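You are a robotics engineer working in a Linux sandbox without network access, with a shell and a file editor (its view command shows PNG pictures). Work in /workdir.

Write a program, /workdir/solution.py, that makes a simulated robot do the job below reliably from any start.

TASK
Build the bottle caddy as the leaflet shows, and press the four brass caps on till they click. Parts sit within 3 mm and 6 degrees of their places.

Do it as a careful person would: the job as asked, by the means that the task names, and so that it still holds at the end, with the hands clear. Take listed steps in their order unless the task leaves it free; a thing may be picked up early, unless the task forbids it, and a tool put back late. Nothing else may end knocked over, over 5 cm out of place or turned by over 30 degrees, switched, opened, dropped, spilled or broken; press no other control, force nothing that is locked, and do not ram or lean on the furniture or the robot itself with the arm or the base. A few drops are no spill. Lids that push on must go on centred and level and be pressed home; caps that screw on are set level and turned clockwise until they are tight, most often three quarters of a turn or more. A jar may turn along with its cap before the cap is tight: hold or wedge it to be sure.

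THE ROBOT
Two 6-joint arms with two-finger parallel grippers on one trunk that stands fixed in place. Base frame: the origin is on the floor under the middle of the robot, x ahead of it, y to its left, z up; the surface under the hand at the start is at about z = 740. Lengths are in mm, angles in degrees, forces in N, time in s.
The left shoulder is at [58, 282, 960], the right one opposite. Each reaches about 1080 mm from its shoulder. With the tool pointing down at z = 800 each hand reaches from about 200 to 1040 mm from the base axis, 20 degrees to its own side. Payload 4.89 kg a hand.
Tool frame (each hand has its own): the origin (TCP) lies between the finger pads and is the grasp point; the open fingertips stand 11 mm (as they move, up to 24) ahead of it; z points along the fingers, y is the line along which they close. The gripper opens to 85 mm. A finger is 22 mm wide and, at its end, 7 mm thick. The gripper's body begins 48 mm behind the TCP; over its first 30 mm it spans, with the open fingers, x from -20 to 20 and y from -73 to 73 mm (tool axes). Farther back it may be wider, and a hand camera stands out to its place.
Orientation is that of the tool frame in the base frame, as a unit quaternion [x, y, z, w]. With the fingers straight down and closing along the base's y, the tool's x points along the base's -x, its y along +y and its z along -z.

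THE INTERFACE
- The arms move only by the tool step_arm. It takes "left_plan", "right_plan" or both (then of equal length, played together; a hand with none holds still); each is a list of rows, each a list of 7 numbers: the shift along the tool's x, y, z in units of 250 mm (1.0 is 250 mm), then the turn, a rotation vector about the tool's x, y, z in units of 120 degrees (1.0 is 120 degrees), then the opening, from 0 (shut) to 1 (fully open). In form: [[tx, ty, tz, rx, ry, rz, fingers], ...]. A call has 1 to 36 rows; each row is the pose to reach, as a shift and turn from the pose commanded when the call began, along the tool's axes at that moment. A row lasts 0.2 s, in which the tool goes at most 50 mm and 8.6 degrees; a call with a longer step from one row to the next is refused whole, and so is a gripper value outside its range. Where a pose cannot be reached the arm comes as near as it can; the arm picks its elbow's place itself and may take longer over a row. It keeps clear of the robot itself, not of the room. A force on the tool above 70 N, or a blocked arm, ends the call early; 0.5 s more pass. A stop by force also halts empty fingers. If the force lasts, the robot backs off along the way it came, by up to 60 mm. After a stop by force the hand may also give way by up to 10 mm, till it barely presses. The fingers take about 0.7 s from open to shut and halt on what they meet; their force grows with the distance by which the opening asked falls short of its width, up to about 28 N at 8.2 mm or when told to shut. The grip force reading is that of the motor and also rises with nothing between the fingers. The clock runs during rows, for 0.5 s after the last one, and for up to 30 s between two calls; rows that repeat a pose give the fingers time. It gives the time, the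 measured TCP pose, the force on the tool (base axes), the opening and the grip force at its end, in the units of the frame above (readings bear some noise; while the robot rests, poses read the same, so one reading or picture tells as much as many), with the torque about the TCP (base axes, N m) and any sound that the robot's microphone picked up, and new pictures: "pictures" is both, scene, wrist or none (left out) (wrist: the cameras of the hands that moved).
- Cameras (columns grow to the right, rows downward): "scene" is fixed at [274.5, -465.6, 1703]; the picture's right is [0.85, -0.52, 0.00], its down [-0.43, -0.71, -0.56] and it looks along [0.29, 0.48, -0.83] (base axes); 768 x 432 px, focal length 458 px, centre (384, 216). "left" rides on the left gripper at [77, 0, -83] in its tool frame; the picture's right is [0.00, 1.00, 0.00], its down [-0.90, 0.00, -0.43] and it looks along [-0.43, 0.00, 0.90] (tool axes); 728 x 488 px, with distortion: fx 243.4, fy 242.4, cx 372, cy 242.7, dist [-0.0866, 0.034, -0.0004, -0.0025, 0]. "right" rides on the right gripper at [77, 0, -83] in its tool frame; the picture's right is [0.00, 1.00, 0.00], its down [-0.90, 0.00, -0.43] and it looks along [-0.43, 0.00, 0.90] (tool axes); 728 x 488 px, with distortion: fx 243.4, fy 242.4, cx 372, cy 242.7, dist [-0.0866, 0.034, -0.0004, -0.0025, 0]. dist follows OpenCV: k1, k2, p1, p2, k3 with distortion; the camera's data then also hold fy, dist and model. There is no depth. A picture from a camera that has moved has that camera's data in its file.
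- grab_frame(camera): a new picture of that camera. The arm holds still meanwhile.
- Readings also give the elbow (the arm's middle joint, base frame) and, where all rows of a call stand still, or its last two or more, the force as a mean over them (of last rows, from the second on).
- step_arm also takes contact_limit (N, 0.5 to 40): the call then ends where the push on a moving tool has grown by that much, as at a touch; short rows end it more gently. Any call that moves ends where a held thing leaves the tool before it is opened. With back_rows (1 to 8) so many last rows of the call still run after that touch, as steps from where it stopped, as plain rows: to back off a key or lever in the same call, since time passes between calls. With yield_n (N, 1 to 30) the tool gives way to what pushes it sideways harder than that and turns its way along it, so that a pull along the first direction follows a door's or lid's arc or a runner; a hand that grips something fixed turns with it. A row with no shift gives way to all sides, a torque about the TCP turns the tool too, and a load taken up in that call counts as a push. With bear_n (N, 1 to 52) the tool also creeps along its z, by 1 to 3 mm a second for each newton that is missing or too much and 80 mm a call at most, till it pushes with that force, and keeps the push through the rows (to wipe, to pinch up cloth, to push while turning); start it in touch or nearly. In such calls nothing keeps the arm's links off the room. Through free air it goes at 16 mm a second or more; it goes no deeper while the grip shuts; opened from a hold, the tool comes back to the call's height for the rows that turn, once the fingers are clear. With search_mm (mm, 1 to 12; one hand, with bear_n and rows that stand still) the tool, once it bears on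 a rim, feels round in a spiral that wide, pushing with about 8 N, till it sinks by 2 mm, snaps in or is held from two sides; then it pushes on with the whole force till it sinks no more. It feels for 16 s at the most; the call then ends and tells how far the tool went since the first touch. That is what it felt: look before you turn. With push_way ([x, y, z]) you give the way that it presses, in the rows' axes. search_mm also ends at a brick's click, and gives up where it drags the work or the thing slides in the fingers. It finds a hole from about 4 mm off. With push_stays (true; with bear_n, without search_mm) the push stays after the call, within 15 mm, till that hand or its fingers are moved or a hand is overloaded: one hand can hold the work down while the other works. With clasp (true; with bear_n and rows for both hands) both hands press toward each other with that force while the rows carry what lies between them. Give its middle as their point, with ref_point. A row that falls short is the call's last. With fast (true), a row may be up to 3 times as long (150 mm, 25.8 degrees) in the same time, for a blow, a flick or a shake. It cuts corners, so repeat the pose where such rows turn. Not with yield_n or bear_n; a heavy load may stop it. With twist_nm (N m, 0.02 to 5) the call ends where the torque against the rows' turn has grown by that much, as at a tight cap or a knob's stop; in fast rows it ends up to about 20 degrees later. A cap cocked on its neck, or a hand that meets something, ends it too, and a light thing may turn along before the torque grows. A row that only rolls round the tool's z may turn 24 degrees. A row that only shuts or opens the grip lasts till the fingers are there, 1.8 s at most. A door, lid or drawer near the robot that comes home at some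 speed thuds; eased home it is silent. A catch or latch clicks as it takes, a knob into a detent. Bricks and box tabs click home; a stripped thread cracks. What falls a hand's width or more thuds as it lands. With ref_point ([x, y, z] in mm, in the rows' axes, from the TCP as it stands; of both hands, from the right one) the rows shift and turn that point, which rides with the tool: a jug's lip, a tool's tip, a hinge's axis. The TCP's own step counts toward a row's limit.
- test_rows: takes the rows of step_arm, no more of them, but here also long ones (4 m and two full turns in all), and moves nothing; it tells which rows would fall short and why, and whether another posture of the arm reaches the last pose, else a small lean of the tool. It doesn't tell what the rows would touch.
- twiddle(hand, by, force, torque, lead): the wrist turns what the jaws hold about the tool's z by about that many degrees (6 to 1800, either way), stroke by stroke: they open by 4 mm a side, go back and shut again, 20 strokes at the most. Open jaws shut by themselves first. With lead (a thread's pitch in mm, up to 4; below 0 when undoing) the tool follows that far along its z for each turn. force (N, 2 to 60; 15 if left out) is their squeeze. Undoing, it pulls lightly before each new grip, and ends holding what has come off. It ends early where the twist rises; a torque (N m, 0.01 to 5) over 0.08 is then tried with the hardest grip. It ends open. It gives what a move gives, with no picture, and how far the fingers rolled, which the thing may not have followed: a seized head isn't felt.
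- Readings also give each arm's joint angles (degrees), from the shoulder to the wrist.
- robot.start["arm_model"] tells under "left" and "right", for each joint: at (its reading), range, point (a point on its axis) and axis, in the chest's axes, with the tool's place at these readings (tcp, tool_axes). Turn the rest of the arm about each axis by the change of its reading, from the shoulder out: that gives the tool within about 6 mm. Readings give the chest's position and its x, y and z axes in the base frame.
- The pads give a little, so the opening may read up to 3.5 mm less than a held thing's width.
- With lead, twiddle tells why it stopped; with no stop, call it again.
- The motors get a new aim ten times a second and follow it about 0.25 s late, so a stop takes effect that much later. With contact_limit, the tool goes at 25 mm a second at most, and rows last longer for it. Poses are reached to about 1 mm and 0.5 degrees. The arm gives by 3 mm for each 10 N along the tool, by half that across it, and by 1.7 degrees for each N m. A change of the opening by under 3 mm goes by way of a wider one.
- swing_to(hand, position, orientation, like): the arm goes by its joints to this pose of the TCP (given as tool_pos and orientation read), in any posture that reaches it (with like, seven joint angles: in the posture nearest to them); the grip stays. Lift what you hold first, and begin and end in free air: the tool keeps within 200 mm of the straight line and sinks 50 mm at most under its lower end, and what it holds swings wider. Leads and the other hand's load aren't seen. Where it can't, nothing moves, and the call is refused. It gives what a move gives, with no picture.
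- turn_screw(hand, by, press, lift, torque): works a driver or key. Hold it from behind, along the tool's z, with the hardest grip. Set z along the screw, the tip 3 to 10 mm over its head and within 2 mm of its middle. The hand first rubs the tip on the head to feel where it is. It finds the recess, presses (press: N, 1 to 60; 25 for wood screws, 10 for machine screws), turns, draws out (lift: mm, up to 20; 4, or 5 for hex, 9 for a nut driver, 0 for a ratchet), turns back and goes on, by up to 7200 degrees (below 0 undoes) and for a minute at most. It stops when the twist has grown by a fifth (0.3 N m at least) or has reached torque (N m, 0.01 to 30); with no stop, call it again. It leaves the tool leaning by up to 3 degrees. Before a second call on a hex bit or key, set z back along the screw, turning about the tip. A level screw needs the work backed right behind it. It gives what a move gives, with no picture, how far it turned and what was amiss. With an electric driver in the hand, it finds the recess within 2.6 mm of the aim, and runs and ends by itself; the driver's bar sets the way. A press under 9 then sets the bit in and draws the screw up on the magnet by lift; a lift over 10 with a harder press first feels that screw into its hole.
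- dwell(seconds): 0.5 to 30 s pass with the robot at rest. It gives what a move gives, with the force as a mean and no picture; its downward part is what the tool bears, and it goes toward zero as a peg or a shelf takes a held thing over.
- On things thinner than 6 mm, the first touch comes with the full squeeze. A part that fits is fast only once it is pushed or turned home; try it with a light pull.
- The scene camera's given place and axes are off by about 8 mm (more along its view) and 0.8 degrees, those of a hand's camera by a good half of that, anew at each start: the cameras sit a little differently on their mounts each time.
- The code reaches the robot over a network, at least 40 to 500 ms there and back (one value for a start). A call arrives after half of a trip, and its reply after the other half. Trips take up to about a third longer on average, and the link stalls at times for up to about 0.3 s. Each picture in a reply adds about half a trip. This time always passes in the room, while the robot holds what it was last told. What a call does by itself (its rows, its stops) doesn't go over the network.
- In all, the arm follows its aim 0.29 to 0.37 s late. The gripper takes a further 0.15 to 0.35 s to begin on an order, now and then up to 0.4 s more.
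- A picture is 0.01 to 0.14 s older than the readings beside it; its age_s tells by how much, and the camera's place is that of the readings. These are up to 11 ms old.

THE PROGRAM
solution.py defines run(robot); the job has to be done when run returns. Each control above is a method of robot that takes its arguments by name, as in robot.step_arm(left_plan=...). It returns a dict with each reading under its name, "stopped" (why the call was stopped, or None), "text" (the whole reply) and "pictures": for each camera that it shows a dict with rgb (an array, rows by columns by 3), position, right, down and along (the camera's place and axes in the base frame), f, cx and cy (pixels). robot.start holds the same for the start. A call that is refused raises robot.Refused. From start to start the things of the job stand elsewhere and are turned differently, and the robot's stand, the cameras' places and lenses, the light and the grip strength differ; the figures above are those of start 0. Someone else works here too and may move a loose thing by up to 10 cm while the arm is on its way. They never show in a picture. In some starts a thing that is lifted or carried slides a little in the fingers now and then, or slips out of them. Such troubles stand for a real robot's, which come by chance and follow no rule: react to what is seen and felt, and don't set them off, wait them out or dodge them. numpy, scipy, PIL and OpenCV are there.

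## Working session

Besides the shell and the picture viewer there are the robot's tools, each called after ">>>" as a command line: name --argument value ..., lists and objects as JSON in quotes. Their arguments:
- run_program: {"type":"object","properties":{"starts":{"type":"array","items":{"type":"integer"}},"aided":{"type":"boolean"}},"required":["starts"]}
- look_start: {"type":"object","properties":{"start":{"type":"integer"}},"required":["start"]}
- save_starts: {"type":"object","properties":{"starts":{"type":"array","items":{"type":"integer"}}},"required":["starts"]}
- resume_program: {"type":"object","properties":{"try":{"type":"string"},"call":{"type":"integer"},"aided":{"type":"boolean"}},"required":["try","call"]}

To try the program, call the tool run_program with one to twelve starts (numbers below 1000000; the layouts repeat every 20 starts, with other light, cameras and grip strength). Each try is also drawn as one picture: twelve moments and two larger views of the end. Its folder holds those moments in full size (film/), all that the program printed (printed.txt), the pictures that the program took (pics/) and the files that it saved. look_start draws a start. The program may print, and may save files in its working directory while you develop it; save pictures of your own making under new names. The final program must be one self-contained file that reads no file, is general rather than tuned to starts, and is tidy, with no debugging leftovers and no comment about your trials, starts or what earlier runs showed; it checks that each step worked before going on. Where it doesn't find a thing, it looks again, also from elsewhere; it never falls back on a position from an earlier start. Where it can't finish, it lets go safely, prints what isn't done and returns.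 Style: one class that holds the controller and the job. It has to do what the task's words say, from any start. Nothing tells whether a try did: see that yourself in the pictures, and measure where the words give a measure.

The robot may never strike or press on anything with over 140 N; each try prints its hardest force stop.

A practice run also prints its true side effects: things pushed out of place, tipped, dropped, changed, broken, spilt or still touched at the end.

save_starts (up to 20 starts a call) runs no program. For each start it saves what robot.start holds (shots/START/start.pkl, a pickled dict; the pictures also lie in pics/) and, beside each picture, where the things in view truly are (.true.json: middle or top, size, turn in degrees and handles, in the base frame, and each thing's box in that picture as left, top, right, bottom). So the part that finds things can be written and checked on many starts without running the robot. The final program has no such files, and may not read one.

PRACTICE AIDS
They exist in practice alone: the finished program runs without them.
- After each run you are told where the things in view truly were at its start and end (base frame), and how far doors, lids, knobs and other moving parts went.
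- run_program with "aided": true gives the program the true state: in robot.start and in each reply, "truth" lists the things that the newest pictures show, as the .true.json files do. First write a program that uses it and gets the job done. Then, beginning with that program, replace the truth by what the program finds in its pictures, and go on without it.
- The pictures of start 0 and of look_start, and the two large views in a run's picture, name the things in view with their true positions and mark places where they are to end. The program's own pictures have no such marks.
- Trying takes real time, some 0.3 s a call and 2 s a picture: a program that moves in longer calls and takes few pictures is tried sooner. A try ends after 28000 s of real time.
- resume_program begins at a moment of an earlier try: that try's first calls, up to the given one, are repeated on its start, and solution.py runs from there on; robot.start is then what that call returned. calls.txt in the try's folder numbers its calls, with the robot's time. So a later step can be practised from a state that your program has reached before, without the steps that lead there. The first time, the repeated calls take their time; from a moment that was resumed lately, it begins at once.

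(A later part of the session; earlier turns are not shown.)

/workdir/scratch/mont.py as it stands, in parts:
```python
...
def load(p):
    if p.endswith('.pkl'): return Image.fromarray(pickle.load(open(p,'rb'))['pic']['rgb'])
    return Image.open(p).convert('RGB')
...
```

```bash
cd /workdir && cat src/b_vision.py
```

```text
# ---------------------------------------------------------------- pictures

CELL = 2.0
LINEAR = ((np.arange(256) / 255) ** 2.2).astype(np.float32)


def project(view, points, camera=None):
    """Pixels of points, and which of them lie inside the picture."""
    camera = view.camera if camera is None else camera
    local = (points - camera[:3, 3]) @ camera[:3, :3]
    depth = np.maximum(local[..., 2], 1e-3)
    x, y = np.clip(local[..., 0] / depth, -3, 3), np.clip(local[..., 1] / depth, -3, 3)
    k1, k2, p1, p2, k3 = view.dist
    r = x * x + y * y
    radial = 1 + r * (k1 + r * (k2 + r * k3))
    u = (x * radial + 2 * p1 * x * y + p2 * (r + 2 * x * x)) * view.focal[0] + view.centre[0]
    v = (y * radial + p1 * (r + 2 * y * y) + 2 * p2 * x * y) * view.focal[1] + view.centre[1]
    rows, columns = view.rgb.shape[:2]
    return np.stack([u, v], -1), (local[..., 2] > 20) & (u > 5) & (u < columns - 6) & (v > 5) & (v < rows - 6)


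def sample(image, pixels):
    pixels = pixels.astype(np.float32)
    return cv2.remap(image, pixels[..., 0], pixels[..., 1], cv2.INTER_LINEAR, borderMode=cv2.BORDER_REPLICATE)


def contour(view, cloud):
    """Points and directions along the silhouette of a convex cloud."""
    local = placed(inverse(view.camera), cloud)
    if local[:, 2].min() < 20:
        return np.zeros((0, 3)), np.zeros((0, 3))
    ring = cloud[ConvexHull(local[:, :2] / local[:, 2:], qhull_options="QJ").vertices]
    points, directions = along_edges(loop(ring), 1.5, 0.75)
    first = np.unique(np.round(points / 1.2), axis=0, return_index=True)[1]
    return points[first], directions[first]


def visible_edges(view, form, matrix, others):
    """Edge points of a shape that a view can show: their places, pixels and normals."""
    pieces = [(placed(matrix, form.points), form.directions @ matrix[:3, :3].T)]
    pieces += [contour(view, placed(matrix, cloud)) for cloud in form.rounds]
    points, directions = (np.concatenate(column) for column in zip(*pieces))
    keep = project(view, points)[1]
    eye = view.camera[:3, 3]
    for bodies, margin in ((bodies_of(form, matrix), -0.25), (view.hands, 1.5), (others, 0.8)):
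        keep[keep] = ~hidden(eye, points[keep], bodies, margin)
    points, directions = points[keep], directions[keep]
    pixels = project(view, points)[0]
    tangents = project(view, points + directions)[0] - pixels
    scale = np.linalg.norm(tangents, axis=1)
    normals = tangents[:, ::-1] * (-1, 1) / np.maximum(scale, 1e-6)[:, None]
    # Edges that run side by side within the blur cannot be told apart.
    i, j = cKDTree(pixels).query_pairs(6.0, output_type="ndarray").T
    apart = np.abs(((pixels[j] - pixels[i]) * normals[i]).sum(1))
    twins = (np.abs((normals[i] * normals[j]).sum(1)) > 0.95) & (apart > 1.0) & (apart < 3.2)
    keep = scale > 0.2
    keep[i[twins]] = keep[j[twins]] = False
    return SimpleNamespace(points=points[keep], pixels=pixels[keep], normals=normals[keep],
                           weights=np.minimum(1, scale[keep] * 1.5))


def steepness(view, edges, reach):
    """How fast the light changes across each edge point, every half pixel to either side,
    and the same as a contrast. A lens blurs light, so edges are placed in linear values."""
    steps = np.arange(-reach - 2, reach + 2.1, 0.5)
    across = edges.pixels[:, None] + steps[:, None] * edges.normals[:, None]
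    sideways = (edges.normals[:, ::-1] * (1, -1))[:, None]
    light = LINEAR[view.rgb]
    colours = sum(sample(light, across + k * sideways) for k in (-1.2, 0, 1.2)) / 3
    change = 2 * np.linalg.norm(gaussian_filter1d(colours, 1.6, axis=1, order=1), axis=2)
    return steps, change, 50 * change / (0.012 + gaussian_filter1d(colours.mean(2), 4, axis=1))


def nearest_edge(steps, change, steep, reach):
    """For each profile, where its best edge within reach lies, and how distinct that is (0 to 1)."""
    peaks = np.zeros(change.shape, bool)
    peaks[:, 1:-1] = (change[:, 1:-1] >= change[:, :-2]) & (change[:, 1:-1] > change[:, 2:])
    merit = peaks * (np.abs(steps) <= reach) * np.minimum(steep, 30) * np.exp(-0.5 * (steps / reach) ** 2)
    rows, best = np.arange(len(steep)), merit.argmax(1).clip(1, len(steps) - 2)
    before, top, after = (change[rows, best + k] for k in (-1, 0, 1))
    place = steps[best] + np.clip(0.25 * (before - after) / np.minimum(before - 2 * top + after, -1e-9), -0.3, 0.3)
    return place, np.clip((steep[rows, best] - 3) / 10, 0, 1) * (merit[rows, best] > 0)


def leverage(view, edges, pivot):
    """Pixels by which each edge point moves across its edge, for each mm and degree about a pivot."""
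    local = placed(inverse(pivot), edges.points)
    moved = [project(view, placed(pivot @ nudge(0.05 * axis), local))[0] for axis in np.eye(6)]
    return np.stack([((pixels - edges.pixels) * edges.normals).sum(1) / 0.05 for pixels in moved], 1)


def robust_step(levers, errors, weights, prior, pull, scale):
    """A least squares step that disregards outliers."""
    step = np.zeros(levers.shape[1])
    for _ in range(6):
        trust = weights / (1 + ((errors - levers @ step) / scale) ** 2)
        information = levers.T @ (levers * trust[:, None]) + np.diag(prior)
        step = np.linalg.solve(information, levers.T @ (trust * errors) + prior * pull)
    return step


def best_shift(levers, steep, weights, centre, spread):
    """The change of pose, within twice its spread, that lays most edge points on edges."""
    merit = np.minimum(steep / 20, 1)
    merit = (merit - 0.6 * gaussian_filter1d(merit, 7, axis=1)) * weights[:, None]
    random = np.random.default_rng(0)
    rows, middle = np.arange(len(merit)), merit.shape[1] // 2
    tries = np.r_[[np.zeros(6)], centre + random.uniform(-2, 2, (3000, 6)) * spread]
    for share in (0.25, 0.1, 0.04, 0.0):
        columns = np.clip(np.rint(2 * tries @ levers.T).astype(int) + middle, 0, 2 * middle)
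        scores = merit[rows, columns].sum(1) * np.exp(-0.015 * (((tries - centre) / spread) ** 2).sum(1))
        best = tries[np.argsort(-scores)[:30]]
        tries = np.r_[best, best.repeat(20, 0) + random.normal(0, share, (600, 6)) * spread]
    return best[0]


def fit(views, form, guess, spread, others=(), pivot=None):
    """Fits a shape's pose to the edges in some views.

    spread says how far off the guess may be, in shifts and turns about the pivot (else about the
    guess). The result has the pose, how many edge points should show, and as its support the share
    of them that do; that is cut where the last view, or the edges across one axis, do much worse.
    """
    pivot = guess if pivot is None else pivot
    spread = np.maximum(np.asarray(spread, float), 1e-3)
    rest, delta = inverse(pivot) @ guess, np.zeros(6)
    for stage in ("wide", "wide", 2.5, 1.5, 1.5):
        frame = pivot @ nudge(delta)
        seen = [(view, visible_edges(view, form, frame @ rest, others)) for view in views]
        seen = [(view, edges) for view, edges in seen if len(edges.points)]
        if sum(len(edges.points) for _, edges in seen) < 8:
            return SimpleNamespace(pose=guess, count=0, support=0.0)
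        levers = np.concatenate([leverage(view, edges, frame) for view, edges in seen])
        weights = np.concatenate([edges.weights * view.weight for view, edges in seen])
        reach = stage
        if stage == "wide":
            reach = int(np.clip(2 * np.percentile(np.linalg.norm(levers * spread, axis=1), 90), 3, 40))
        profiles = [steepness(view, edges, reach) for view, edges in seen]
        steps, change, steep = profiles[0][0], *(np.concatenate([each[k] for each in profiles]) for k in (1, 2))
        if stage == "wide":
            some = slice(None, None, len(steep) // 700 + 1)
            step = best_shift(levers[some], steep[some], weights[some], -delta, spread)
        else:
            errors, clear = nearest_edge(steps, change, steep, reach)
            step = robust_step(levers, errors, 0.5 * weights * clear, spread ** -2, -delta, 0.5)
        delta = offset(pivot, frame @ nudge(step))
    met = np.minimum(1, 2 * clear) * (np.abs(errors - levers @ step) < 0.9)
    newest = weights * (np.arange(len(weights)) >= len(weights) - len(seen[-1][1].points))
    bearing = weights * levers[:, :2].T ** 2 / ((levers[:, :3] ** 2).sum(1) + 1e-9)
    overall, newest, *sides = (share @ met / (share.sum() + 1e-9) for share in (weights, newest, *bearing))
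    return SimpleNamespace(pose=pivot @ nudge(delta) @ rest, count=weights.sum(),
                           support=min(overall, newest + 0.15, min(sides) + 0.2))


def clearest(views, points, others, count):
    """The views that show most of some points, and from nearest; the best comes last."""
    points = points[::len(points) // 60 + 1]

    def merit(view):
        eye = view.camera[:3, 3]
        shown = project(view, points)[1] & ~hidden(eye, points, view.hands + others, 0)
        return shown.mean() ** 3 / length(points.mean(0) - eye)

    return sorted(views, key=merit)[-count:]


def calibrate(views, base, others=()):
    """Finds how a camera sits on its hand, and the base's pose, from views of the base."""
    change = np.zeros(10)
    prior = np.array([4, 4, 5, 0.6, 0.6, 0.6, 20, 20, 10, 10.0]) ** -2
    for reach in (24, 18, 14, 9, 6, 4, 2.5, 1.5, 1.5):
        mount, matrix = MOUNT @ nudge(change[:6]), base @ pose(change[6:9], change[9])
        rows = []
        for view in views:
            view.camera = view.tool @ mount
            edges = visible_edges(view, SHAPES["base"], matrix, others)
            if len(edges.points):
                errors, clear = nearest_edge(*steepness(view, edges, reach), reach)
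                levers = np.c_[-leverage(view, edges, view.camera), leverage(view, edges, matrix)[:, [0, 1, 2, 5]]]
                rows.append((levers, errors, edges.weights * clear, edges.weights))
        levers, errors, trust, _ = (np.concatenate(column) for column in zip(*rows))
        step = robust_step(levers, errors, 0.5 * trust, prior, -change, max(0.4, reach / 5))
        change += step
    supports = [trust @ (np.abs(errors - levers @ step) < 0.9) / weights.sum() for levers, errors, trust, weights in rows]
    return SimpleNamespace(mount=MOUNT @ nudge(change[:6]), pose=base @ pose(change[6:9], change[9]), supports=supports)


def from_above(view, area, height, others=()):
    """A view redrawn as a map of a level plane, rows along x, and where that map holds."""
    x, y = np.meshgrid(np.arange(*area[0], CELL), np.arange(*area[1], CELL), indexing="ij")
    points = np.stack([x, y, np.full(x.shape, height)], -1)
    pixels, known = project(view, points)
    coarse = points[::3, ::3]
    eye = view.camera[:3, 3]
    covered = hidden(eye, coarse.reshape(-1, 3), view.hands, 4) | hidden(eye, coarse.reshape(-1, 3), others, 2)
    covered = cv2.dilate(covered.reshape(coarse.shape[:2]).astype(np.uint8), np.ones((2, 2), np.uint8), anchor=(0, 0))
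    known &= covered.repeat(3, 0).repeat(3, 1)[:x.shape[0], :x.shape[1]] == 0
    known &= np.linalg.norm(points - eye, axis=-1) < 2.2 * (eye[2] - height)
    return sample(view.rgb, pixels).astype(np.float32), known


def tint_map(views, area, height, others=(), channel=0):
    """How much redder (channel 0) or greener (1) than blue each spot of a level plane is, in the view that
    shows it least so: the table is grey, and what stands on that spot looks tinted from everywhere."""
    layers = []
    for view in views:
        colours, known = from_above(view, area, height, others)
        layers.append(np.where(known, (colours[..., channel] - colours[..., 2]) / (colours.sum(2) + 30), np.inf))
    tint = np.min(layers, 0)
    known = np.isfinite(tint)
    grey = np.percentile(tint[known], 30) if known.any() else 0
    return np.where(known, tint - grey, 0).astype(np.float32)


def white_map(views, area, height):
    """How much whiter than the table each spot of a level plane is in most views, on the scale of a tint."""
    layers = []
    for view in views:
        colours, known = from_above(view, area, height)
        if known.sum() > 5000:
            white = colours.min(2)
            layers.append(np.ma.masked_where(~known, white / (np.median(white[known]) + 1) - 1))
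    return 0.4 * np.ma.median(np.ma.stack(layers), 0).filled(0).astype(np.float32)


def peaks(scores, count, apart):
    """The cells with the best scores, some way apart, as far as they stand out."""
    scores, cells = scores.copy(), []
    while len(cells) < count and scores.max() > 0.04:
        cells.append(np.unravel_index(scores.argmax(), scores.shape))
        cv2.circle(scores, (int(cells[-1][1]), int(cells[-1][0])), int(apart / CELL), -1, -1)
    return cells


def rectangles(tint, area, size, count):
    """The likeliest places and turns of a tinted rectangle with grey all round it."""
    long, wide = (max(1, int(side / CELL / 2)) for side in size)
    rows, columns = tint.shape
    span = int(np.hypot(rows, columns)) + 1
    best, best_yaw = np.full(tint.shape, -1, np.float32), np.zeros(tint.shape)
    for yaw in range(0, 180, 3):
        turn = cv2.getRotationMatrix2D((columns / 2, rows / 2), -yaw, 1)
        turn[:, 2] += ((span - columns) / 2, (span - rows) / 2)
        turned = cv2.warpAffine(np.clip(tint, 0, 0.2), turn, (span, span))

        def patches(half_long, half_wide, *offsets):
            means = cv2.blur(turned, (2 * half_wide + 1, 2 * half_long + 1))
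            return [np.roll(means, shift, (0, 1)) for shift in offsets]

        piece, inner = long // 5 + 1, max(1, wide - 2)
        inside = patches(piece, inner, *[(k, 0) for k in np.linspace(piece + 2 - long, long - piece - 2, 5).astype(int)])
        around = patches(long, 2, (0, -wide - 5), (0, wide + 5)) + patches(2, inner, (-long - 5, 0), (long + 5, 0))
        scores = (np.min(inside, 0) + np.mean(inside, 0)) / 2 - np.mean(around, 0)
        scores = cv2.warpAffine(scores, turn, (columns, rows), flags=cv2.WARP_INVERSE_MAP | cv2.INTER_LINEAR)
        best_yaw[scores > best] = yaw
        best = np.maximum(best, scores)
    return [(area[0][0] + CELL * i, area[1][0] + CELL * j, best_yaw[i, j]) for i, j in peaks(best, count, 20)]


def discs(tint, area, radius, count):
    """The likeliest places of a tinted disc with grey all round it."""
    distance = CELL * np.hypot(*np.mgrid[-12:13, -12:13])
    inside, around = distance < radius - 2, (distance > radius + 5) & (distance < radius + 12)
    scores = cv2.filter2D(tint, -1, (inside / inside.sum() - around / around.sum()).astype(np.float32))
    return [(area[0][0] + CELL * i, area[1][0] + CELL * j, 0) for i, j in peaks(scores, count, 20)]


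def candidates(kind, views, area, others):
    """Poses on the table at which a kind of thing may stand, the likeliest first."""
    if kind == "leaflet":
        places = rectangles(white_map(views, area, TABLE + 8), area, (420, 16), 4)
        return [pose((x, y, TABLE), yaw - 90) @ pose((-8, 0, 0)) for x, y, yaw in places]
    if kind == "cap":
        places = discs(tint_map(views, area, TABLE + 9, others, 1), area, CAP_RADIUS, 7)
    else:
        size = np.ptp(SHAPES[kind].skin, axis=0)
        places = rectangles(tint_map(views, area, TABLE + size[2] / 2, others), area, size[:2], 6)
    return [pose((x, y, TABLE - SHAPES[kind].skin[:, 2].min()), yaw) for x, y, yaw in places]
```

```bash
cd /workdir && cat scratch/notes.py; ls runs | tail -20; python3 scratch/notes.py 012 170 | head -150
```

```text
import sys,glob,re,collections
W=int(sys.argv[2]) if len(sys.argv)>2 else 130
for d in sorted(glob.glob(f'/workdir/runs/{sys.argv[1]}*')):
    L=[l.rstrip() for l in open(d+'/printed.txt') if not l.startswith('====')]
    print('---',d.split('/')[-1],L[-1][:70]); seen=collections.Counter(); n=0
    for l in L:
        if l.startswith('!!') and not ('relay long side' in l and 'early' not in l and 'NO' not in l) and 'held thing left' not in l and 'heard thud' not in l:
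            l=re.sub(r' time: .*','',l[3:]); key=re.sub(r'[-\d.\[\] ]+',' ',l); seen[key]+=1
            if seen[key]<=(4 if 'trace' in key else 2) and n<28: print(' ',l[:W]); n+=1
    more=[f'{v}x{k.strip()[:28]}' for k,v in seen.items() if v>2]
    if more: print('  (',', '.join(more),')')
010_start52
010_start54
010_start56
010_start57
011_start60
011_start61
011_start62
011_start63
011_start64
011_start65
011_start66
011_start67
011_start69
011_start72
011_start75
011_start78
012_start21
012_start46
012_start50
012_start51
--- 012_start21 Not done, still to be fitted: post, cap, cap, cap
  349.7 post stuck at 3.7
  375.6 post stuck at 3.6
  515.4 post TROUBLE the post did not go in
  520.4 post relay post early 0s right [0 2 75] z[-0.0 -0.0 -1.0] t24 o0 c0.0 to [580 -200 760] yaw -180 tilt 0 c7.5
  600.8 post trace post 13 views 69+8 [579 -201 760] yaw 180 tilt 0 sup 0.85 n 592 30s truth off 0.4 tilt 0
  667.6 post trace post 13 views 77+8 [579 -200 759] yaw -180 tilt 0 sup 0.82 n 744 41s truth off 0.7 tilt 0
  667.6 post in stand
  841.9 post slid [0.4 24.4 -0.4]
  1144.4 short side not reached right [-5.0 4.4 2.9] [0.0 -0.0 0.1] [420 -520 1050] yaw 0 tilt 0
  1416.1 short rail slid [-1.2 -0.4 3.1]
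  1528.0 cap slid [1.9 36.1 1.6]
  1570.6 cap slid [-0.9 4.6 -1.3]
  1613.6 cap TROUBLE the cap did not go in
  1618.2 cap relay cap early 2s right [1 -0 69] z[0.0 -0.0 -1.0] t20 o0 c0.0 to [510 125 740] yaw 60 tilt 0 c1.8
  1685.0 cap trace cap 20 views 209+8 [511 125 740] yaw 0 tilt 4 sup 0.87 n 294 10s
  1735.8 cap trace cap 20 views 217+8 [511 125 741] yaw 1 tilt 1 sup 0.94 n 313 9s
  1780.1 cap TROUBLE the post is not where it was
  1784.7 cap relay cap early 1s right [2 -1 26] z[-0.0 0.0 -1.0] t20 o0 c0.0 to [610 125 740] yaw -30 tilt 0 c11.7
  1795.3 cap stopped stopped in row 2 (right hand): the arm was blocked (forearm on something outside); the com [727 269 890] [610 124 782] 85.2 19.5
  1799.6 cap not reached right [1.5 2.2 7.0] [0.1 -0.0 -0.6] [610 124 775] yaw -60 tilt 0
  1800.9 cap stopped stopped in row 9 (right hand): the arm was blocked (forearm on something outside); the com [727 269 890] [615 128 784] 85.2 19.5
  1804.8 cap stopped stopped in row 13 (right hand): the arm was blocked (forearm on something outside); the co [727 269 890] [621 132 788] 85.2 19.5
  1809.6 cap stopped stopped in row 11 (right hand): the arm was blocked (forearm on something outside); the co [727 269 890] [626 136 790] 85.2 19.5
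  1831.8 cap stuck at 38.1
  1837.4 cap not reached right [5.7 0.4 11.1] [0.1 0.1 -0.4] [616 125 777] yaw -60 tilt 2
  1869.2 cap stuck at 44.0
  2021.4 cap TROUBLE the cap did not go in
  2028.3 cap not reached left [-5.8 -1.2 -3.7] [-0.0 0.0 -0.3] [420 520 1050] yaw 0 tilt 0
  ( 6xpost stuck at, 5xcap TROUBLE the cap did not , 11xcap relay cap early s right , 100xcap stopped stopped in row (, 51xcap not reached right yaw ti, 359xcap stopped stopped in row (, 56xcap stuck at )
--- 012_start46 Not done, still to be fitted: cap, cap, cap, cap
  201.0 divider TROUBLE the divider slipped out of the fingers
  242.4 divider trace divider 5 views 34+8 [512 232 750] yaw -180 tilt 0 sup 0.92 n 713 19s truth off 1.0 tilt 0
  299.7 divider trace divider 5 views 42+8 [512 232 750] yaw -180 tilt 0 sup 0.94 n 826 16s truth off 0.9 tilt 0
  299.7 divider in rack
  346.8 divider slid [-0.4 3.3 -0.1]
  576.6 post not reached right [44.3 -82.8 39.7] [0.1 -0.0 0.0] [291 -287 946] yaw 50 tilt 48
  578.8 post not reached right [-11.9 -50.4 39.7] [0.2 -0.2 -0.3] [347 -319 946] yaw 70 tilt 48
  866.2 short side not reached right [54.5 -99.4 23.0] [-0.2 -0.1 -0.0] [257 -214 982] yaw 50 tilt 48
  868.4 short side not reached right [97.4 -145.6 -48.1] [0.0 -0.2 0.1] [213 -165 1054] yaw 30 tilt 34
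  1126.5 short rail not reached left [1.4 -1.8 6.6] [0.1 -0.1 0.1] [684 -181 865] yaw -93 tilt 0
  1142.2 short rail TROUBLE the short rail slipped out of the fingers
  1148.8 short rail not reached left [0.5 -0.6 -35.0] [-0.0 0.0 0.0] [680 -175 1084] yaw -93 tilt 0
  1185.7 short rail trace short rail 17 views 155+8 [659 -152 740] yaw -100 tilt 3 sup 0.92 n 883 21s truth off 1.0 tilt 0
  1248.3 short rail trace short rail 17 views 163+8 [658 -151 740] yaw 80 tilt 0 sup 0.95 n 1084 21s truth off 0.5 tilt 0
  1302.1 short rail not reached right [51.0 -94.9 16.9] [0.3 0.1 0.2] [258 -219 1000] yaw 50 tilt 48
  1304.3 short rail not reached right [83.5 -125.6 -49.7] [0.1 0.1 -0.0] [214 -171 1072] yaw 30 tilt 34
  1305.8 short rail slid [-1.2 0.8 5.2]
  1343.3 cap not reached right [-152.7 288.7 201.1] [-0.1 -0.1 -0.1] [367 -461 867] yaw -30 tilt 0
  1345.5 cap not reached right [-152.7 288.7 201.1] [0.1 0.2 -0.0] [367 -461 867] yaw -30 tilt 0
  1347.7 cap TROUBLE the right hand found no free way
  1357.2 cap TROUBLE the right hand found no free way
  ( 3xpost not reached right yaw t, 3xshort side not reached right, 3xshort rail not reached right, 29xcap not reached right yaw ti, 6xcap TROUBLE the right hand f )
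--- 012_start50 Not done, still to be fitted: cap
  370.2 post not reached right [-4.5 3.9 -2.4] [0.1 -0.5 -0.1] [420 -520 1050] yaw 0 tilt 0
  623.0 long side slid [-1.6 3.4 1.3]
  694.0 long side not reached right [-3.1 -2.4 -4.9] [-0.1 -0.2 -0.2] [559 109 947] yaw 90 tilt 48
  722.4 long side not reached right [5.6 0.2 3.3] [0.1 -0.1 -0.1] [420 -520 1050] yaw 0 tilt 0
  943.7 handle not reached left [-3.7 -3.2 3.9] [0.1 0.0 -0.1] [559 447 1059] yaw -0 tilt 0
  955.2 handle not reached left [3.5 4.7 -2.7] [0.1 -0.3 -0.1] [560 517 978] yaw -0 tilt 0
  1009.9 handle stuck at 33.8
  1197.1 short rail not reached left [3.9 -0.9 -6.1] [-0.1 0.1 -0.3] [636 277 962] yaw -4 tilt 0
  1539.9 cap slid [6.8 45.2 3.4]
  1556.6 cap slid [3.3 7.5 2.7]
  1653.1 cap TROUBLE the cap did not go in
  1657.5 cap relay cap early 1s right [15 -9 96] z[0.3 -0.2 -0.9] t20 o0 c0.0 to [485 0 740] yaw 60 tilt 0 c1.1
  1733.8 cap trace cap 21 views 182+8 [542 28 759] yaw 117 tilt 178 sup 0.85 n 253 9s
  1788.9 cap trace cap 21 views 190+8 [541 29 759] yaw -95 tilt 179 sup 0.88 n 351 9s
  1788.9 cap relay cap early 6s NO PLAN
  1788.9 cap TROUBLE no hand can pick up the fallen cap
  1788.9 cap relay cap early 5s NO PLAN
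  1788.9 cap TROUBLE no hand can pick up the fallen cap
  ( 6xcap slid, 5xcap relay cap early s NO PLA, 5xcap TROUBLE no hand can pick )
--- 012_start51 Not done, still to be fitted: cap
  467.8 post TROUBLE the post slipped out of the fingers
  511.2 post trace post 11 views 63+8 [556 -132 753] yaw 54 tilt 0 sup 0.80 n 558 25s truth off 0.3 tilt 0
  575.9 post trace post 11 views 71+8 [555 -132 753] yaw 54 tilt 0 sup 0.90 n 579 35s truth off 0.5 tilt 0
  575.9 post relay post early 1s right [0 0 76] z[0.0 0.0 -1.0] t24 o38 c1.2 to [520 -200 760] yaw -0 tilt 0 c2.3
  687.2 post trace post 11 views 83+8 [519 -200 760] yaw 0 tilt 0 sup 0.81 n 574 22s truth off 0.5 tilt 0
  747.7 post trace post 11 views 91+8 [519 -200 760] yaw 0 tilt 0 sup 0.87 n 763 29s truth off 0.6 tilt 0
  747.7 post in stand
  1053.7 short side not reached right [-4.3 4.9 1.1] [0.0 0.1 0.0] [420 -520 1050] yaw 0 tilt 0
  1081.6 short side slid [0.1 6.3 -0.9]
  1231.8 long rail stuck at 21.7
  1543.9 cap slid [1.3 11.6 -1.1]
  1549.6 cap slid [-3.3 22.7 -1.2]
  1632.2 cap TROUBLE the cap did not go in
  1638.2 cap relay cap early 1s right [-9 -5 36] z[-0.1 -0.1 -1.0] t20 o0 c0.0 to [510 -125 740] yaw 0 tilt 0 c1.8
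  1703.2 cap trace cap 21 views 215+8 [497 -134 740] yaw -1 tilt 6 sup 0.83 n 296 10s
  1753.5 cap trace cap 21 views 223+8 [497 -134 740] yaw -2 tilt 3 sup 0.89 n 308 12s
  1792.0 cap TROUBLE the fingers did not get hold of the cap
  1828.5 cap trace cap 21 views 233+8 [582 -142 740] yaw -0 tilt 9 sup 0.87 n 291 8s
  1878.1 cap trace cap 21 views 241+8 [582 -142 740] yaw -1 tilt 2 sup 0.86 n 312 10s
  1997.5 cap stuck at 13.7
  2018.0 cap stuck at 10.6
  2132.3 cap TROUBLE the cap did not go in
  2135.9 cap relay cap early 1s right [-0 3 51] z[-0.0 0.1 -1.0] t20 o0 c0.0 to [510 -125 740] yaw -60 tilt 0 c1.5
  2237.3 cap not reached left [-6.5 1.4 0.9] [0.2 -0.1 -0.1] [420 520 1050] yaw 0 tilt 0
  2254.4 cap relay cap early 2s NO PLAN
  2254.4 cap TROUBLE no hand can pick up the fallen cap
  2254.4 cap relay cap early 2s NO PLAN
  2254.4 cap TROUBLE no hand can pick up the fallen cap
  ( 4xpost trace post views + yaw , 11xcap slid, 6xcap trace cap views + yaw ti, 6xcap stuck at, 5xcap relay cap early s NO PLA, 5xcap TROUBLE no hand can pick )
```

```bash
cd /workdir && cat scratch/off.py; cat scratch/t18.py; cat scratch/mock.py; cat scratch/mockall.sh
```

```text
import sys,glob,pickle,json,re,importlib
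sys.path.insert(0,'/workdir')
import numpy as np,cv2
from PIL import Image,ImageDraw
from types import SimpleNamespace
np.set_printoptions(precision=2,suppress=True,linewidth=200)
def views(run):
    run='/workdir/runs/'+run
    M=pickle.load(open(run+'/metas.pkl','rb'))
    files={h:sorted(glob.glob(f'{run}/pics/*_{h}.png'),key=lambda f:int(f.split('/')[-1].split('_')[0])) for h in('left','right')}
    out=[]
    class V(SimpleNamespace):
        def __getattr__(s,k):
            if k=='rgb': s.rgb=np.array(Image.open(s.file).convert('RGB')); return s.rgb
            raise AttributeError(k)
    k={'left':0,'right':0}
    cnt={h:sum(m['hand']==h for m in M) for h in k}
    for h in k: k[h]=len(files[h])-cnt[h]
    for i,m in enumerate(M):
        v=V(**m);v.index=i;v.file=files[m['hand']][k[m['hand']]];k[m['hand']]+=1;out.append(v)
    return out
def truth(start):
    T=json.load(open(f'/workdir/shots/{start%20}/pics/000_scene.true.json'))['things']; return T
def overlay(S,view,items,others=(),scale=1,crop=None):
    im=Image.fromarray(view.rgb)
    crop=crop or (0,0,728,488)
    im=im.crop(crop);im=im.resize((int(im.width*scale),int(im.height*scale)),Image.BICUBIC);d=ImageDraw.Draw(im)
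    for k,(form,T) in enumerate(items):
        e=S.visible_edges(view,form,T,others)
        for u,v in (e.pixels-crop[:2]+0.5)*scale: d.rectangle([u-.5,v-.5,u+.4,v+.4],fill=[(0,255,0),(255,0,255),(0,255,255),(255,0,0)][k%4])
    return im
def montage(ims,cols,path='/workdir/scratch/a.png'):
    ims=[Image.fromarray(i) if isinstance(i,np.ndarray) else i for i in ims]
    w=max(i.width for i in ims);h=max(i.height for i in ims)
    M=Image.new('RGB',(w*cols,h*((len(ims)+cols-1)//cols)))
    for k,i in enumerate(ims): M.paste(i,((k%cols)*w,(k//cols)*h))
    M.save(path)
from off import *
import glob,os
import solution as S
K=lambda t:{'corner post':'post','slotted divider':'divider','handle board':'handle','caddy base':'base','post cap':'cap'}.get(t['name'],t['name'])
for r in sorted(glob.glob('/workdir/runs/010_*')+glob.glob('/workdir/runs/009_*')):
    M=pickle.load(open(r+'/metas.pkl','rb')); out=[]; cur=None; n=0
    for i,m in enumerate(M):
        held=[(j,t) for j,t in enumerate(m['things']) if t[2] is not None]
        if not held: cur=None; continue
        j,(kind,P,G,seat)=held[0]
        if cur is None or cur[0]!=j: cur=(j,G,np.zeros(3),0); n+=1
        tool=P@np.linalg.inv(G); P0=tool@cur[1]; f=S.SHAPES[kind]
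        c=S.placed(P0,(f.skin.min(0)+f.skin.max(0))/2)
        T=sorted((t for t in m['truth'] or [] if K(t)==kind),key=lambda t:S.length(c-t['centre']))
        if T and S.length(c-T[0]['centre'])<45:
            e=tool[:3,:3].T@(T[0]['centre']-c); tl=T[0]['tilt']-S.tilt_of(P0)
            if S.length(e-cur[2])>2.8 or abs(tl-cur[3])>2.2:
                out.append('%s#%d t%.0f %s %.0f°'%(kind,n,m['time'],e.round(0),tl)); cur=(j,cur[1],e,tl)
    print(os.path.basename(r),n,'; '.join(out[:12]))
from off import *
import solution as S,time,io,contextlib
from scipy.spatial.transform import Rotation as R
class Robot:
    class Refused(Exception): pass
    def __init__(s,n):
        s.start=pickle.load(open(f'/workdir/shots/{n}/start.pkl','rb')); s.r=dict(s.start); s.t=0; s.n=n
        s.T={}
        for h in S.HANDS:
            s.T[h]=S.pose(s.r[h+'_tool_pos']); s.T[h][:3,:3]=R.from_quat(s.r[h+'_orientation']).as_matrix()
        s.thick={'left':0,'right':0}
    def step_arm(s,pictures=None,**k):
        for h in S.HANDS:
            if h+'_plan' in k:
                rows=np.array(k[h+'_plan']); prev=np.eye(4); assert 1<=len(rows)<=36
                for row in rows:
                    n=S.nudge(np.r_[row[:3]*250,row[3:6]*120]); d=S.offset(prev,n); prev=n
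                    assert S.length(d[:3])<=50 and S.length(d[3:])<=8.6,d
                s.T[h]=s.T[h]@n; s.t+=0.2*len(rows)+0.8
                s.r[h+'_tool_pos']=s.T[h][:3,3].copy(); s.r[h+'_orientation']=R.from_matrix(s.T[h][:3,:3]).as_quat()
                s.r[h+'_gripper_width']=max(rows[-1,6]*85,s.thick[h]); assert 0<=rows[-1,6]<=1
        s.r['time']=round(s.t,1); s.r['stopped']=None
        return dict(s.r)
    def grab_frame(s,camera):
        C=s.T[camera]@S.MOUNT; p=dict(s.start['pictures'][camera]); p.update(right=C[:3,0],down=C[:3,1],along=C[:3,2]); s.t+=0.3
        return {'pictures':{camera:p}}
S.fit=lambda views,form,guess,spread,*a,**k: SimpleNamespace(pose=guess,count=100,support=1.0)
S.calibrate=lambda views,base,o: (print('NCAL',len(views)),SimpleNamespace(mount=S.MOUNT,pose=base,supports=[1]))[1]
class M(S.Dev):
    def sightings(s,thing,views,area):
        T=truth(s.robot.n); k=thing.kind; x,y,_=[t for t in T if 'handle' in t['name']][0]['centre']
        if k=='rack': return [S.pose((x,y-111,740),90)]
        if k=='stand': return [S.pose((x,y-617,740))]
        if k=='leaflet': return [S.pose((x+245,y-532,740))]
        if k!='cap': return [S._P(t) for t in T if S._K(t)==k]
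        rnd=np.random.default_rng(SEED); out=[]
        while len(out)<4:
            p=S.pose((rnd.uniform(330,760),rnd.uniform(-480,60),740))
            if S.gap(S.placed(p,thing.form.skin),s.obstacles()+[b for q in out for b in S.bodies_of(thing.form,q)],60)>25: out.append(p)
        return out
    def turn_posts(s,v):
        for p in s.of_kind('post'): p.pose=p.pose@S.pose(yaw=90)
    def take_hold(s,hold):
        s.robot.thick[hold.hand]=hold.grasp.thickness; return super().take_hold(hold)
    def release(s,hand,opening):
        super().release(hand,opening); s.robot.thick[hand]=0
    def locate(s,part):
        part.lost=False; s.take_in(part)
    def insert(s,hand,goal,*a,**k):
        s.move(hand,goal@S.inverse(s.load[hand].grip)); s.clicked=True
SEED=1
if __name__=='__main__':
  for n in map(int,sys.argv[1:]):
    SEED=n; r=Robot(n%20);c=M(r);c.log=[];t=time.time();out=io.StringIO()
    with contextlib.redirect_stdout(out): c.build(); c.finish()
    txt=out.getvalue()
    L=[' '.join(l.split()[2:]) for l in txt.split('\n') if l.startswith('!!')]
    open(f'mock{n}.txt','w').write(txt)
    print(n,'%.0fs cpu'%(time.time()-t),'sim %.0f'%r.t,len(c.metas),txt.strip().split('\n')[-1][:8],txt.count('route'),L,flush=True)
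cd /workdir/scratch
(python3 mock.py 0 1 2 3 4 5 6 7 8 9 2>&1 | grep -v -i 'warn\|nanmedian' > m1.txt &  python3 mock.py 10 11 12 13 14 15 16 17 18 19 2>&1 | grep -v -i 'warn\|nanmedian' > m2.txt; wait); cat m1.txt m2.txt | cut -c1-${1:-330}
```

```bash
cd /workdir/scratch && sed -i "s#glob.glob('/workdir/runs/010_\*')+glob.glob('/workdir/runs/009_\*')#glob.glob('/workdir/runs/01[012]_*')#" t18.py && python3 t18.py 2>&1 | cut -c1-400; python3 notes.py 011 120 | head -40
```

```text
010_start41 20 long side#8 t539 [4. 1. 1.] 3°; long side#8 t562 [8. 0. 2.] -2°; long side#8 t684 [ 6.  0. -0.] -1°; short rail#15 t1050 [0. 0. 3.] 5°; short rail#15 t1074 [-1. -0.  3.] -4°
010_start43 7 
010_start45 9 divider#2 t218 [ 0.  0. -7.] -0°; divider#3 t261 [-1. -0. 18.] 1°; post#8 t508 [-0.  1. 12.] 2°; post#8 t524 [-0.  0. 11.] -1°
010_start46 12 post#6 t408 [-0. -0.  6.] -0°; short side#10 t625 [0. 0. 5.] 0°; short side#10 t628 [ 0. -0.  9.] 0°; handle#12 t729 [ 0. -1.  3.] -0°
010_start47 20 long rail#13 t820 [-0.  0. -2.] 5°; long rail#13 t844 [ 1. -0. -4.] -5°; long rail#13 t854 [ 0.  0. -3.] -8°
010_start48 20 
010_start50 0 
010_start51 11 long side#7 t546 [ 1. -0.  6.] 1°
010_start52 21 divider#2 t275 [-1. -0.  3.] -0°; short side#10 t739 [0. 0. 5.] -0°; handle#12 t922 [ 1. -0. 27.] -0°; handle#12 t971 [-2.  0. 26.] 2°; handle#12 t1011 [ 1.  0. 26.] -0°
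010_start54 7 
010_start56 12 short side#10 t663 [ 1.  0. -0.] -3°; short side#11 t818 [ 1.  0. -1.] -3°; short side#11 t879 [ 1.  0. -1.] -5°; short side#12 t987 [-0. -0.  0.] -2°; short side#12 t1074 [ 1.  0. -1.] -6°; short side#12 t1138 [ 2.  0. -1.] -9°; short side#12 t1147 [ 1.  0. -1.] -3°; short side#12 t1168 [ 2. -0. -1.] -8°
010_start57 20 post#6 t483 [-0. -0. -0.] 3°
011_start60 7 
011_start61 6 divider#2 t209 [-0.  0.  3.] -0°
011_start62 6 
011_start63 2 
011_start64 0 
011_start65 4 
011_start66 2 
011_start67 6 
011_start69 0 
011_start72 0 
011_start75 2 
011_start78 0 
012_start21 20 post#4 t327 [-1. -0.  3.] 1°; post#7 t830 [ 1. -0. 18.] -0°; short rail#17 t1406 [-1.  0.  1.] 3°
012_start46 16 divider#2 t336 [-1. -1.  4.] -0°; short rail#16 t1297 [ 0. -0.  3.] 5°; short rail#16 t1308 [-0.  0.  4.] -5°
012_start50 20 long side#7 t620 [0. 0. 4.] 1°; long rail#14 t1130 [-1. -0.  3.] 2°
012_start51 22 short side#12 t1077 [0. 0. 7.] 1°
--- 011_start60 !! 703.3 drop truth [787.0, 73.0, 820.0] 117.0 120 [709.0, 930.0]
  108.0 divider relay cap early
  217.1 divider slid [-0.2 -1.5 0.5]
  288.9 post not reached [-6.2 3.1 -0.1] [0.1 0.0 0.1]
  480.9 post not reached [0.3 -0.5 91.8] [0.2 0.1 0.1]
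  533.0 drop DROPPED cap 19 row 8 of 13 from [499 -364 774] to [561 -59 970] views from 68
  597.8 drop DROPPED long rail 16 row 2 of 28 from [650 -383 774] to [570 244 974] views from 78
  641.2 drop truth [652.0, -384.0, 748.0] -150.0 0 [740.0, 756.0]
  665.7 drop DROPPED handle 10 row 16 of 24 from [610 518 785] to [631 30 1089] views from 88
  703.3 drop truth [787.0, 73.0, 820.0] 117.0 120 [709.0, 930.0]
--- 011_start61 !! 637.1 drop truth [560.0, -64.0, 790.0] -85.0 50 [759.0, 821.0]
  176.9 divider slid [-1.9 -1.1 0.1]
  215.7 divider slid [-1.9 1.6 0.0]
  334.2 post slid [-0.9 -0.4 0.8]
  470.7 drop DROPPED cap 21 row 2 of 24 from [774 -246 775] to [501 121 972] views from 64
  531.4 drop DROPPED long rail 15 row 7 of 13 from [710 -458 774] to [619 -178 974] views from 74
  574.9 drop truth [642.0, -208.0, 768.0] -3.0 0 [760.0, 776.0]
  599.3 drop DROPPED long side 8 row 15 of 25 from [609 343 784] to [624 -179 998] views from 84
  637.1 drop truth [560.0, -64.0, 790.0] -85.0 50 [759.0, 821.0]
--- 011_start62 !! 588.8 drop truth [527.0, 239.0, 783.0] -5.0 18 [740.0, 826.0]
  163.1 divider slid [-0.3 -1.8 0.1]
  431.2 drop DROPPED cap 22 row 1 of 9 from [365 -100 775] to [452 -79 971] views from 63
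  492.3 drop DROPPED long rail 16 row 0 of 23 from [691 -345 774] to [664 66 969] views from 73
  533.6 drop truth [691.0, -345.0, 748.0] 179.0 0 [740.0, 756.0]
  553.0 drop DROPPED short side 6 row 3 of 9 from [559 368 786] to [536 279 994] views from 83
  588.8 drop truth [527.0, 239.0, 783.0] -5.0 18 [740.0, 826.0]
--- 011_start63 !! 606.9 drop truth [390.0, 14.0, 743.0] -109.0 90 [740.0, 746.0]
  317.4 carry not reached [-0.5 -6.8 0.2] [0.1 0.1 0.1]
  336.5 drop DROPPED cap 21 row 1 of 12 from [383 -89 777] to [602 -192 968] views from 40
  343.0 drop not reached [-2.4 -0.6 5.8] [0.2 -0.2 -0.1]
  413.7 drop DROPPED long rail 15 row 3 of 20 from [583 -386 772] to [700 -105 967] views from 50
  462.6 drop truth [580.0, -384.0, 748.0] 3.0 0 [740.0, 756.0]
  487.9 drop DROPPED post 13 row 10 of 17 from [590 -198 793] to [698 88 922] views from 60
  536.9 drop truth [718.0, 185.0, 752.0] -40.0 90 [740.0, 764.0]
  564.5 drop DROPPED short side 6 row 8 of 21 from [561 267 784] to [472 -116 997] views from 70
  ( 3xdrop truth , , , )
--- 011_start64 !! 440.5 drop truth [459.0, 260.0, 767.0] 18.0 67 [739.0, 796.0]
  226.2 drop DROPPED cap 20 row 3 of 16 from [327 27 775] to [616 321 971] views from 27
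  294.6 carry failed short rail the fingers did not get hold of it
  323.6 drop DROPPED post 14 row 4 of 13 from [551 -101 796] to [504 48 919] views from 39
```

```bash
cd /workdir && awk '/== INSTALL cap/{n++} n>=1' runs/012_start50/printed.txt | grep -E "grip|truth of|INSTALL|!!|view" | head -90 | cut -c1-150
```

```text
== INSTALL cap [117 -80 106] t 1306.7
  view 142 left
  view 143 left
  view 144 left
  view 145 right
  grip 1 0 d [-0.1 0.0 -0.1 -0.0 0.1 0.0] n 22 sup 0.99
  view 146 left
  view 147 right
  grip 1 0 d [0.1 -0.0 -0.1 0.0 0.0 -0.0] n 22 sup 0.98
== INSTALL cap [117 80 106] t 1374.2
  view 148 left
  view 149 left
  view 150 left
  view 151 right
  grip 1 0 d [-0.5 -0.0 0.2 0.0 -0.1 0.0] n 11 sup 0.90
  view 152 left
  view 153 right
  grip 1 0 d [-0.5 -0.0 0.2 0.0 -0.1 0.0] n 12 sup 0.95
== INSTALL cap [-117 -80 106] t 1440.7
  view 154 right
  view 155 right
  view 156 right
  view 157 left
  grip 1 0 d [-0.3 -0.0 0.0 0.0 -0.2 -0.0] n 11 sup 0.97
  view 158 right
  view 159 left
  grip 1 0 d [0.5 -0.0 -0.4 -0.0 0.3 0.0] n 14 sup 0.98
== INSTALL cap [-117 80 106] t 1501.5
  view 160 right
  view 161 right
  view 162 right
  view 163 left
  grip 1 0 d [-0.9 0.0 0.4 -0.0 -0.4 0.0] n 7 sup 0.52
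  grip 4 0 d [-3.6 0.0 -2.5 -0.0 -1.2 -0.0] n 1 sup 0.05
  grip 4 12 d [3.4 -0.0 -2.6 0.0 2.2 0.0] n 17 sup 0.77
  grip 4 24 d [5.2 -0.0 20.1 0.0 2.6 -0.0] n 40 sup 0.35
  grip 4 36 d [3.7 0.0 54.8 -0.0 0.5 0.0] n 47 sup 0.48
  view 164 right
  view 165 left
  grip 1 0 d [0.0 -0.0 0.1 0.0 -0.0 0.0] n 13 sup 0.42
  grip 4 0 d [0.1 -0.0 0.3 0.0 -0.3 0.0] n 12 sup 0.47
  grip 4 12 d [-4.0 0.0 10.4 -0.0 -2.1 -0.0] n 32 sup 0.03
  grip 4 24 d [-7.2 0.0 20.7 -0.0 -4.9 -0.0] n 44 sup 0.49
  grip 4 36 d [6.8 0.0 45.2 -0.0 3.4 -0.0] n 29 sup 0.64
!! 1539.9 cap slid [6.8 45.2 3.4]
  view 166 right
  view 167 left
  grip 1 0 d [2.4 -0.0 1.2 0.0 2.6 -0.0] n 29 sup 0.55
  grip 4 0 d [3.3 0.0 7.5 -0.0 2.7 0.0] n 25 sup 0.74
  grip 4 12 d [0.7 0.0 12.0 -0.0 -0.0 -0.0] n 0 sup 0.00
  grip 4 24 d [1.4 -0.0 24.0 -0.0 -0.0 -0.0] n 0 sup 0.00
  grip 4 36 d [2.2 -0.0 35.9 -0.0 -0.0 -0.0] n 0 sup 0.00
!! 1556.6 cap slid [3.3 7.5 2.7]
  view 168 right
  view 169 left
  grip 1 0 d [2.0 -0.0 0.4 0.0 2.5 -0.0] n 25 sup 0.55
  grip 4 0 d [3.6 0.0 5.9 -0.0 2.8 0.0] n 24 sup 0.68
  grip 4 12 d [1.3 -0.0 11.9 -0.0 -0.0 -0.0] n 0 sup 0.00
  grip 4 24 d [2.6 -0.0 23.9 -0.0 -0.0 -0.0] n 0 sup 0.00
  grip 4 36 d [3.9 -0.0 35.8 -0.0 -0.0 -0.0] n 0 sup 0.00
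!! 1575.5 cap slid [3.6 5.9 2.8]
  view 170 right
  view 171 left
  grip 1 0 d [2.5 -0.0 0.3 0.0 3.2 -0.0] n 32 sup 0.64
  grip 4 0 d [-1.4 -0.0 -15.1 0.0 4.7 -0.0] n 56 sup 0.21
  grip 4 12 d [1.9 -0.0 11.8 -0.0 0.0 -0.0] n 0 sup 0.00
  grip 4 24 d [3.8 -0.0 23.7 -0.0 0.0 -0.0] n 0 sup 0.00
  grip 4 36 d [5.7 -0.0 35.5 -0.0 0.0 -0.0] n 0 sup 0.00
!! 1592.5 cap slid [2.5 0.3 3.2]
  view 172 right
  view 173 left
  grip 1 0 d [0.4 0.0 2.0 -0.0 -0.5 0.0] n 23 sup 0.34
  grip 4 0 d [5.1 0.0 7.3 -0.0 3.0 0.0] n 22 sup 0.73
  grip 4 12 d [2.6 0.0 11.7 -0.0 -0.0 -0.0] n 0 sup 0.00
  grip 4 24 d [5.1 0.0 23.4 -0.0 -0.0 -0.0] n 0 sup 0.00
  grip 4 36 d [7.7 0.0 35.2 -0.0 -0.0 -0.0] n 0 sup 0.00
!! 1611.2 cap slid [5.1 7.3 3.0]
  view 174 right
  view 175 left
  grip 1 0 d [2.2 -0.0 -0.1 0.0 3.1 -0.0] n 31 sup 0.61
  grip 4 0 d [2.5 -0.0 -0.1 0.0 3.2 -0.0] n 32 sup 0.68
  grip 4 12 d [3.1 -0.0 11.6 -0.0 -0.0 0.0] n 0 sup 0.00
  grip 4 24 d [6.3 -0.0 23.2 -0.0 -0.0 0.0] n 0 sup 0.00
  grip 4 36 d [9.4 -0.0 34.8 -0.0 -0.0 0.0] n 0 sup 0.00
!! 1630.0 cap slid [2.2 -0.1 3.1]
  view 176 right
  view 177 left
  grip 1 0 d [1.6 -0.0 0.5 0.0 1.8 -0.0] n 31 sup 0.60
  grip 4 0 d [4.2 0.0 6.1 -0.0 1.8 0.0] n 24 sup 0.69
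  grip 4 12 d [3.8 -0.0 11.4 0.0 0.0 0.0] n 0 sup 0.00
```

```bash
cd /workdir && grep -n -B14 "post is not where it was" runs/012_start21/printed.txt | head -40 | cut -c1-190; grep -n "1304\.\|1302\.\|1343\.3" runs/012_start46/calls.txt | head; head -c 600 runs/012_start46/calls.txt; python3 - <<'E'
import pickle
s=pickle.load(open('/workdir/shots/0/start.pkl','rb'))
print([k for k in s]); print(s['arm_model']['right'])
E
```

```text
1365-  measure base 1 d [-0.6 -0.4 -0.0 -0.0 0.0 0.1] n 673 sup 0.64  
1366-  measure post 11 d [-0.1 0.2 -0.0 -0.1 0.2 0.2] n 47 sup 0.48  vs seat [0.3 -0.6 0.2 0.1 0.3 0.3]
1367-    l 1774.3 19 [755.5 69.1 1009.7] yaw -89.5 d [1.2 1.1 -2.3] F [0.1 0.0 -0.2] w 85.2    
1368-  view 228 left
1369-  grip 1 0 d [0.0 0.0 -0.0 -0.0 0.0 0.0] n 1 sup 0.06
1370-  grip 4 0 d [0.3 0.0 -0.5 -0.0 0.3 0.0] n 1 sup 0.07
1371-  grip 4 12 d [-0.9 0.0 13.8 -0.0 -0.5 0.0] n 33 sup 0.06
1372-  grip 4 24 d [-6.4 -0.0 19.7 0.0 -3.2 -0.0] n 44 sup 0.22
1373-  grip 4 36 d [18.5 -0.0 27.2 0.0 10.0 -0.0] n 50 sup 0.26
1374-    r 1777.0 6 [756.2 -120.0 921.2] yaw -3.9 d [0.1 -0.9 -1.9] F [-0.5 0.0 -0.2] w 19.5    
1375-  view 229 right
1376-  measure base 1 d [0.2 -0.0 -0.0 -0.0 0.0 0.1] n 1200 sup 0.61  
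1377-  measure post 11 d [-0.6 0.2 0.0 -0.0 -0.2 0.2] n 69 sup 0.24 UNSEEN vs seat [-0.3 -0.4 0.2 0.0 0.1 0.5]
1378-    r 1780.1 4 [758.5 -120.6 1019.9] yaw -3.9 d [2.4 -1.5 -3.2] F [-0.6 0.3 -0.9] w 19.5    
1379:!! 1780.1 cap TROUBLE the post is not where it was
1380:Trouble: the post is not where it was.
640:640 1302.1 s dwell
642:642 1304.3 s dwell
664:664 1343.3 s dwell
1 2.4 s step_arm
2 4.0 s step_arm
3 4.0 s grab_frame
4 6.6 s step_arm
5 6.7 s grab_frame
6 9.5 s step_arm
7 9.5 s grab_frame
8 11.9 s step_arm
9 12.0 s grab_frame
10 13.8 s step_arm
11 16.6 s step_arm
12 16.6 s grab_frame
13 19.2 s step_arm
14 19.2 s grab_frame
15 21.9 s step_arm
16 21.9 s grab_frame
17 24.5 s step_arm
18 24.6 s grab_frame
19 57.5 s step_arm
20 57.6 s grab_frame
21 59.8 s step_arm
22 59.8 s grab_frame
23 62.0 s step_arm
24 62.1 s grab_frame
25 64.1 s step_arm
26 64.1 s grab_frame
27 67.6 s step_arm
28 67.6 s grab_frame
29 69.6 s step_arm
30 69.7 s grab_frame
31 74.7 s step_arm['stopped', 'text', 'time', 'left_tool_pos', 'left_orientation', 'left_force', 'left_wrist_torque', 'left_gripper_width', 'left_gripper_force', 'left_joint angles', 'left_elbow', 'right_tool_pos', 'right_orientation', 'right_force', 'right_wrist_torque', 'right_gripper_width', 'right_gripper_force', 'right_joint angles', 'right_elbow', 'chest position', 'chest axes', 'pictures', 'arm_model']
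{'at': [-6.97, 5.59, 0.0, 103.26, 108.85, 90.01, -6.99], 'range': [[-170.0, 170.0], [-95.0, 112.0], [0.0, 0.0], [2.0, 164.0], [-66.0, 273.0], [-170.0, 170.0], [-175.0, 175.0]], 'point': [[60.0, -420.0, 0.0], [76.8, -283.0, 0.0], [76.8, -283.0, 0.0], [101.9, -418.1, 423.0], [470.2, -463.1, 296.3], [485.6, -337.1, 296.3], [584.9, -349.2, 196.3]], 'axis': [[0.0, 0.0, 1.0], [0.1214, 0.9926, 0.0], [0.0, 0.0, 0.0], [0.1214, 0.9926, 0.0], [-0.1214, -0.9926, 0.0], [-0.9926, 0.1214, -0.0001], [0.0001, -0.0001, -1.0]], 'slides': [False, False, False, False, False, False, False], 'tcp': [584.9, -349.2, 54.3], 'tool_axes': [[-1.0, -0.0003, -0.0001], [-0.0003, 1.0, -0.0001], [0.0001, -0.0001, -1.0]]}
```

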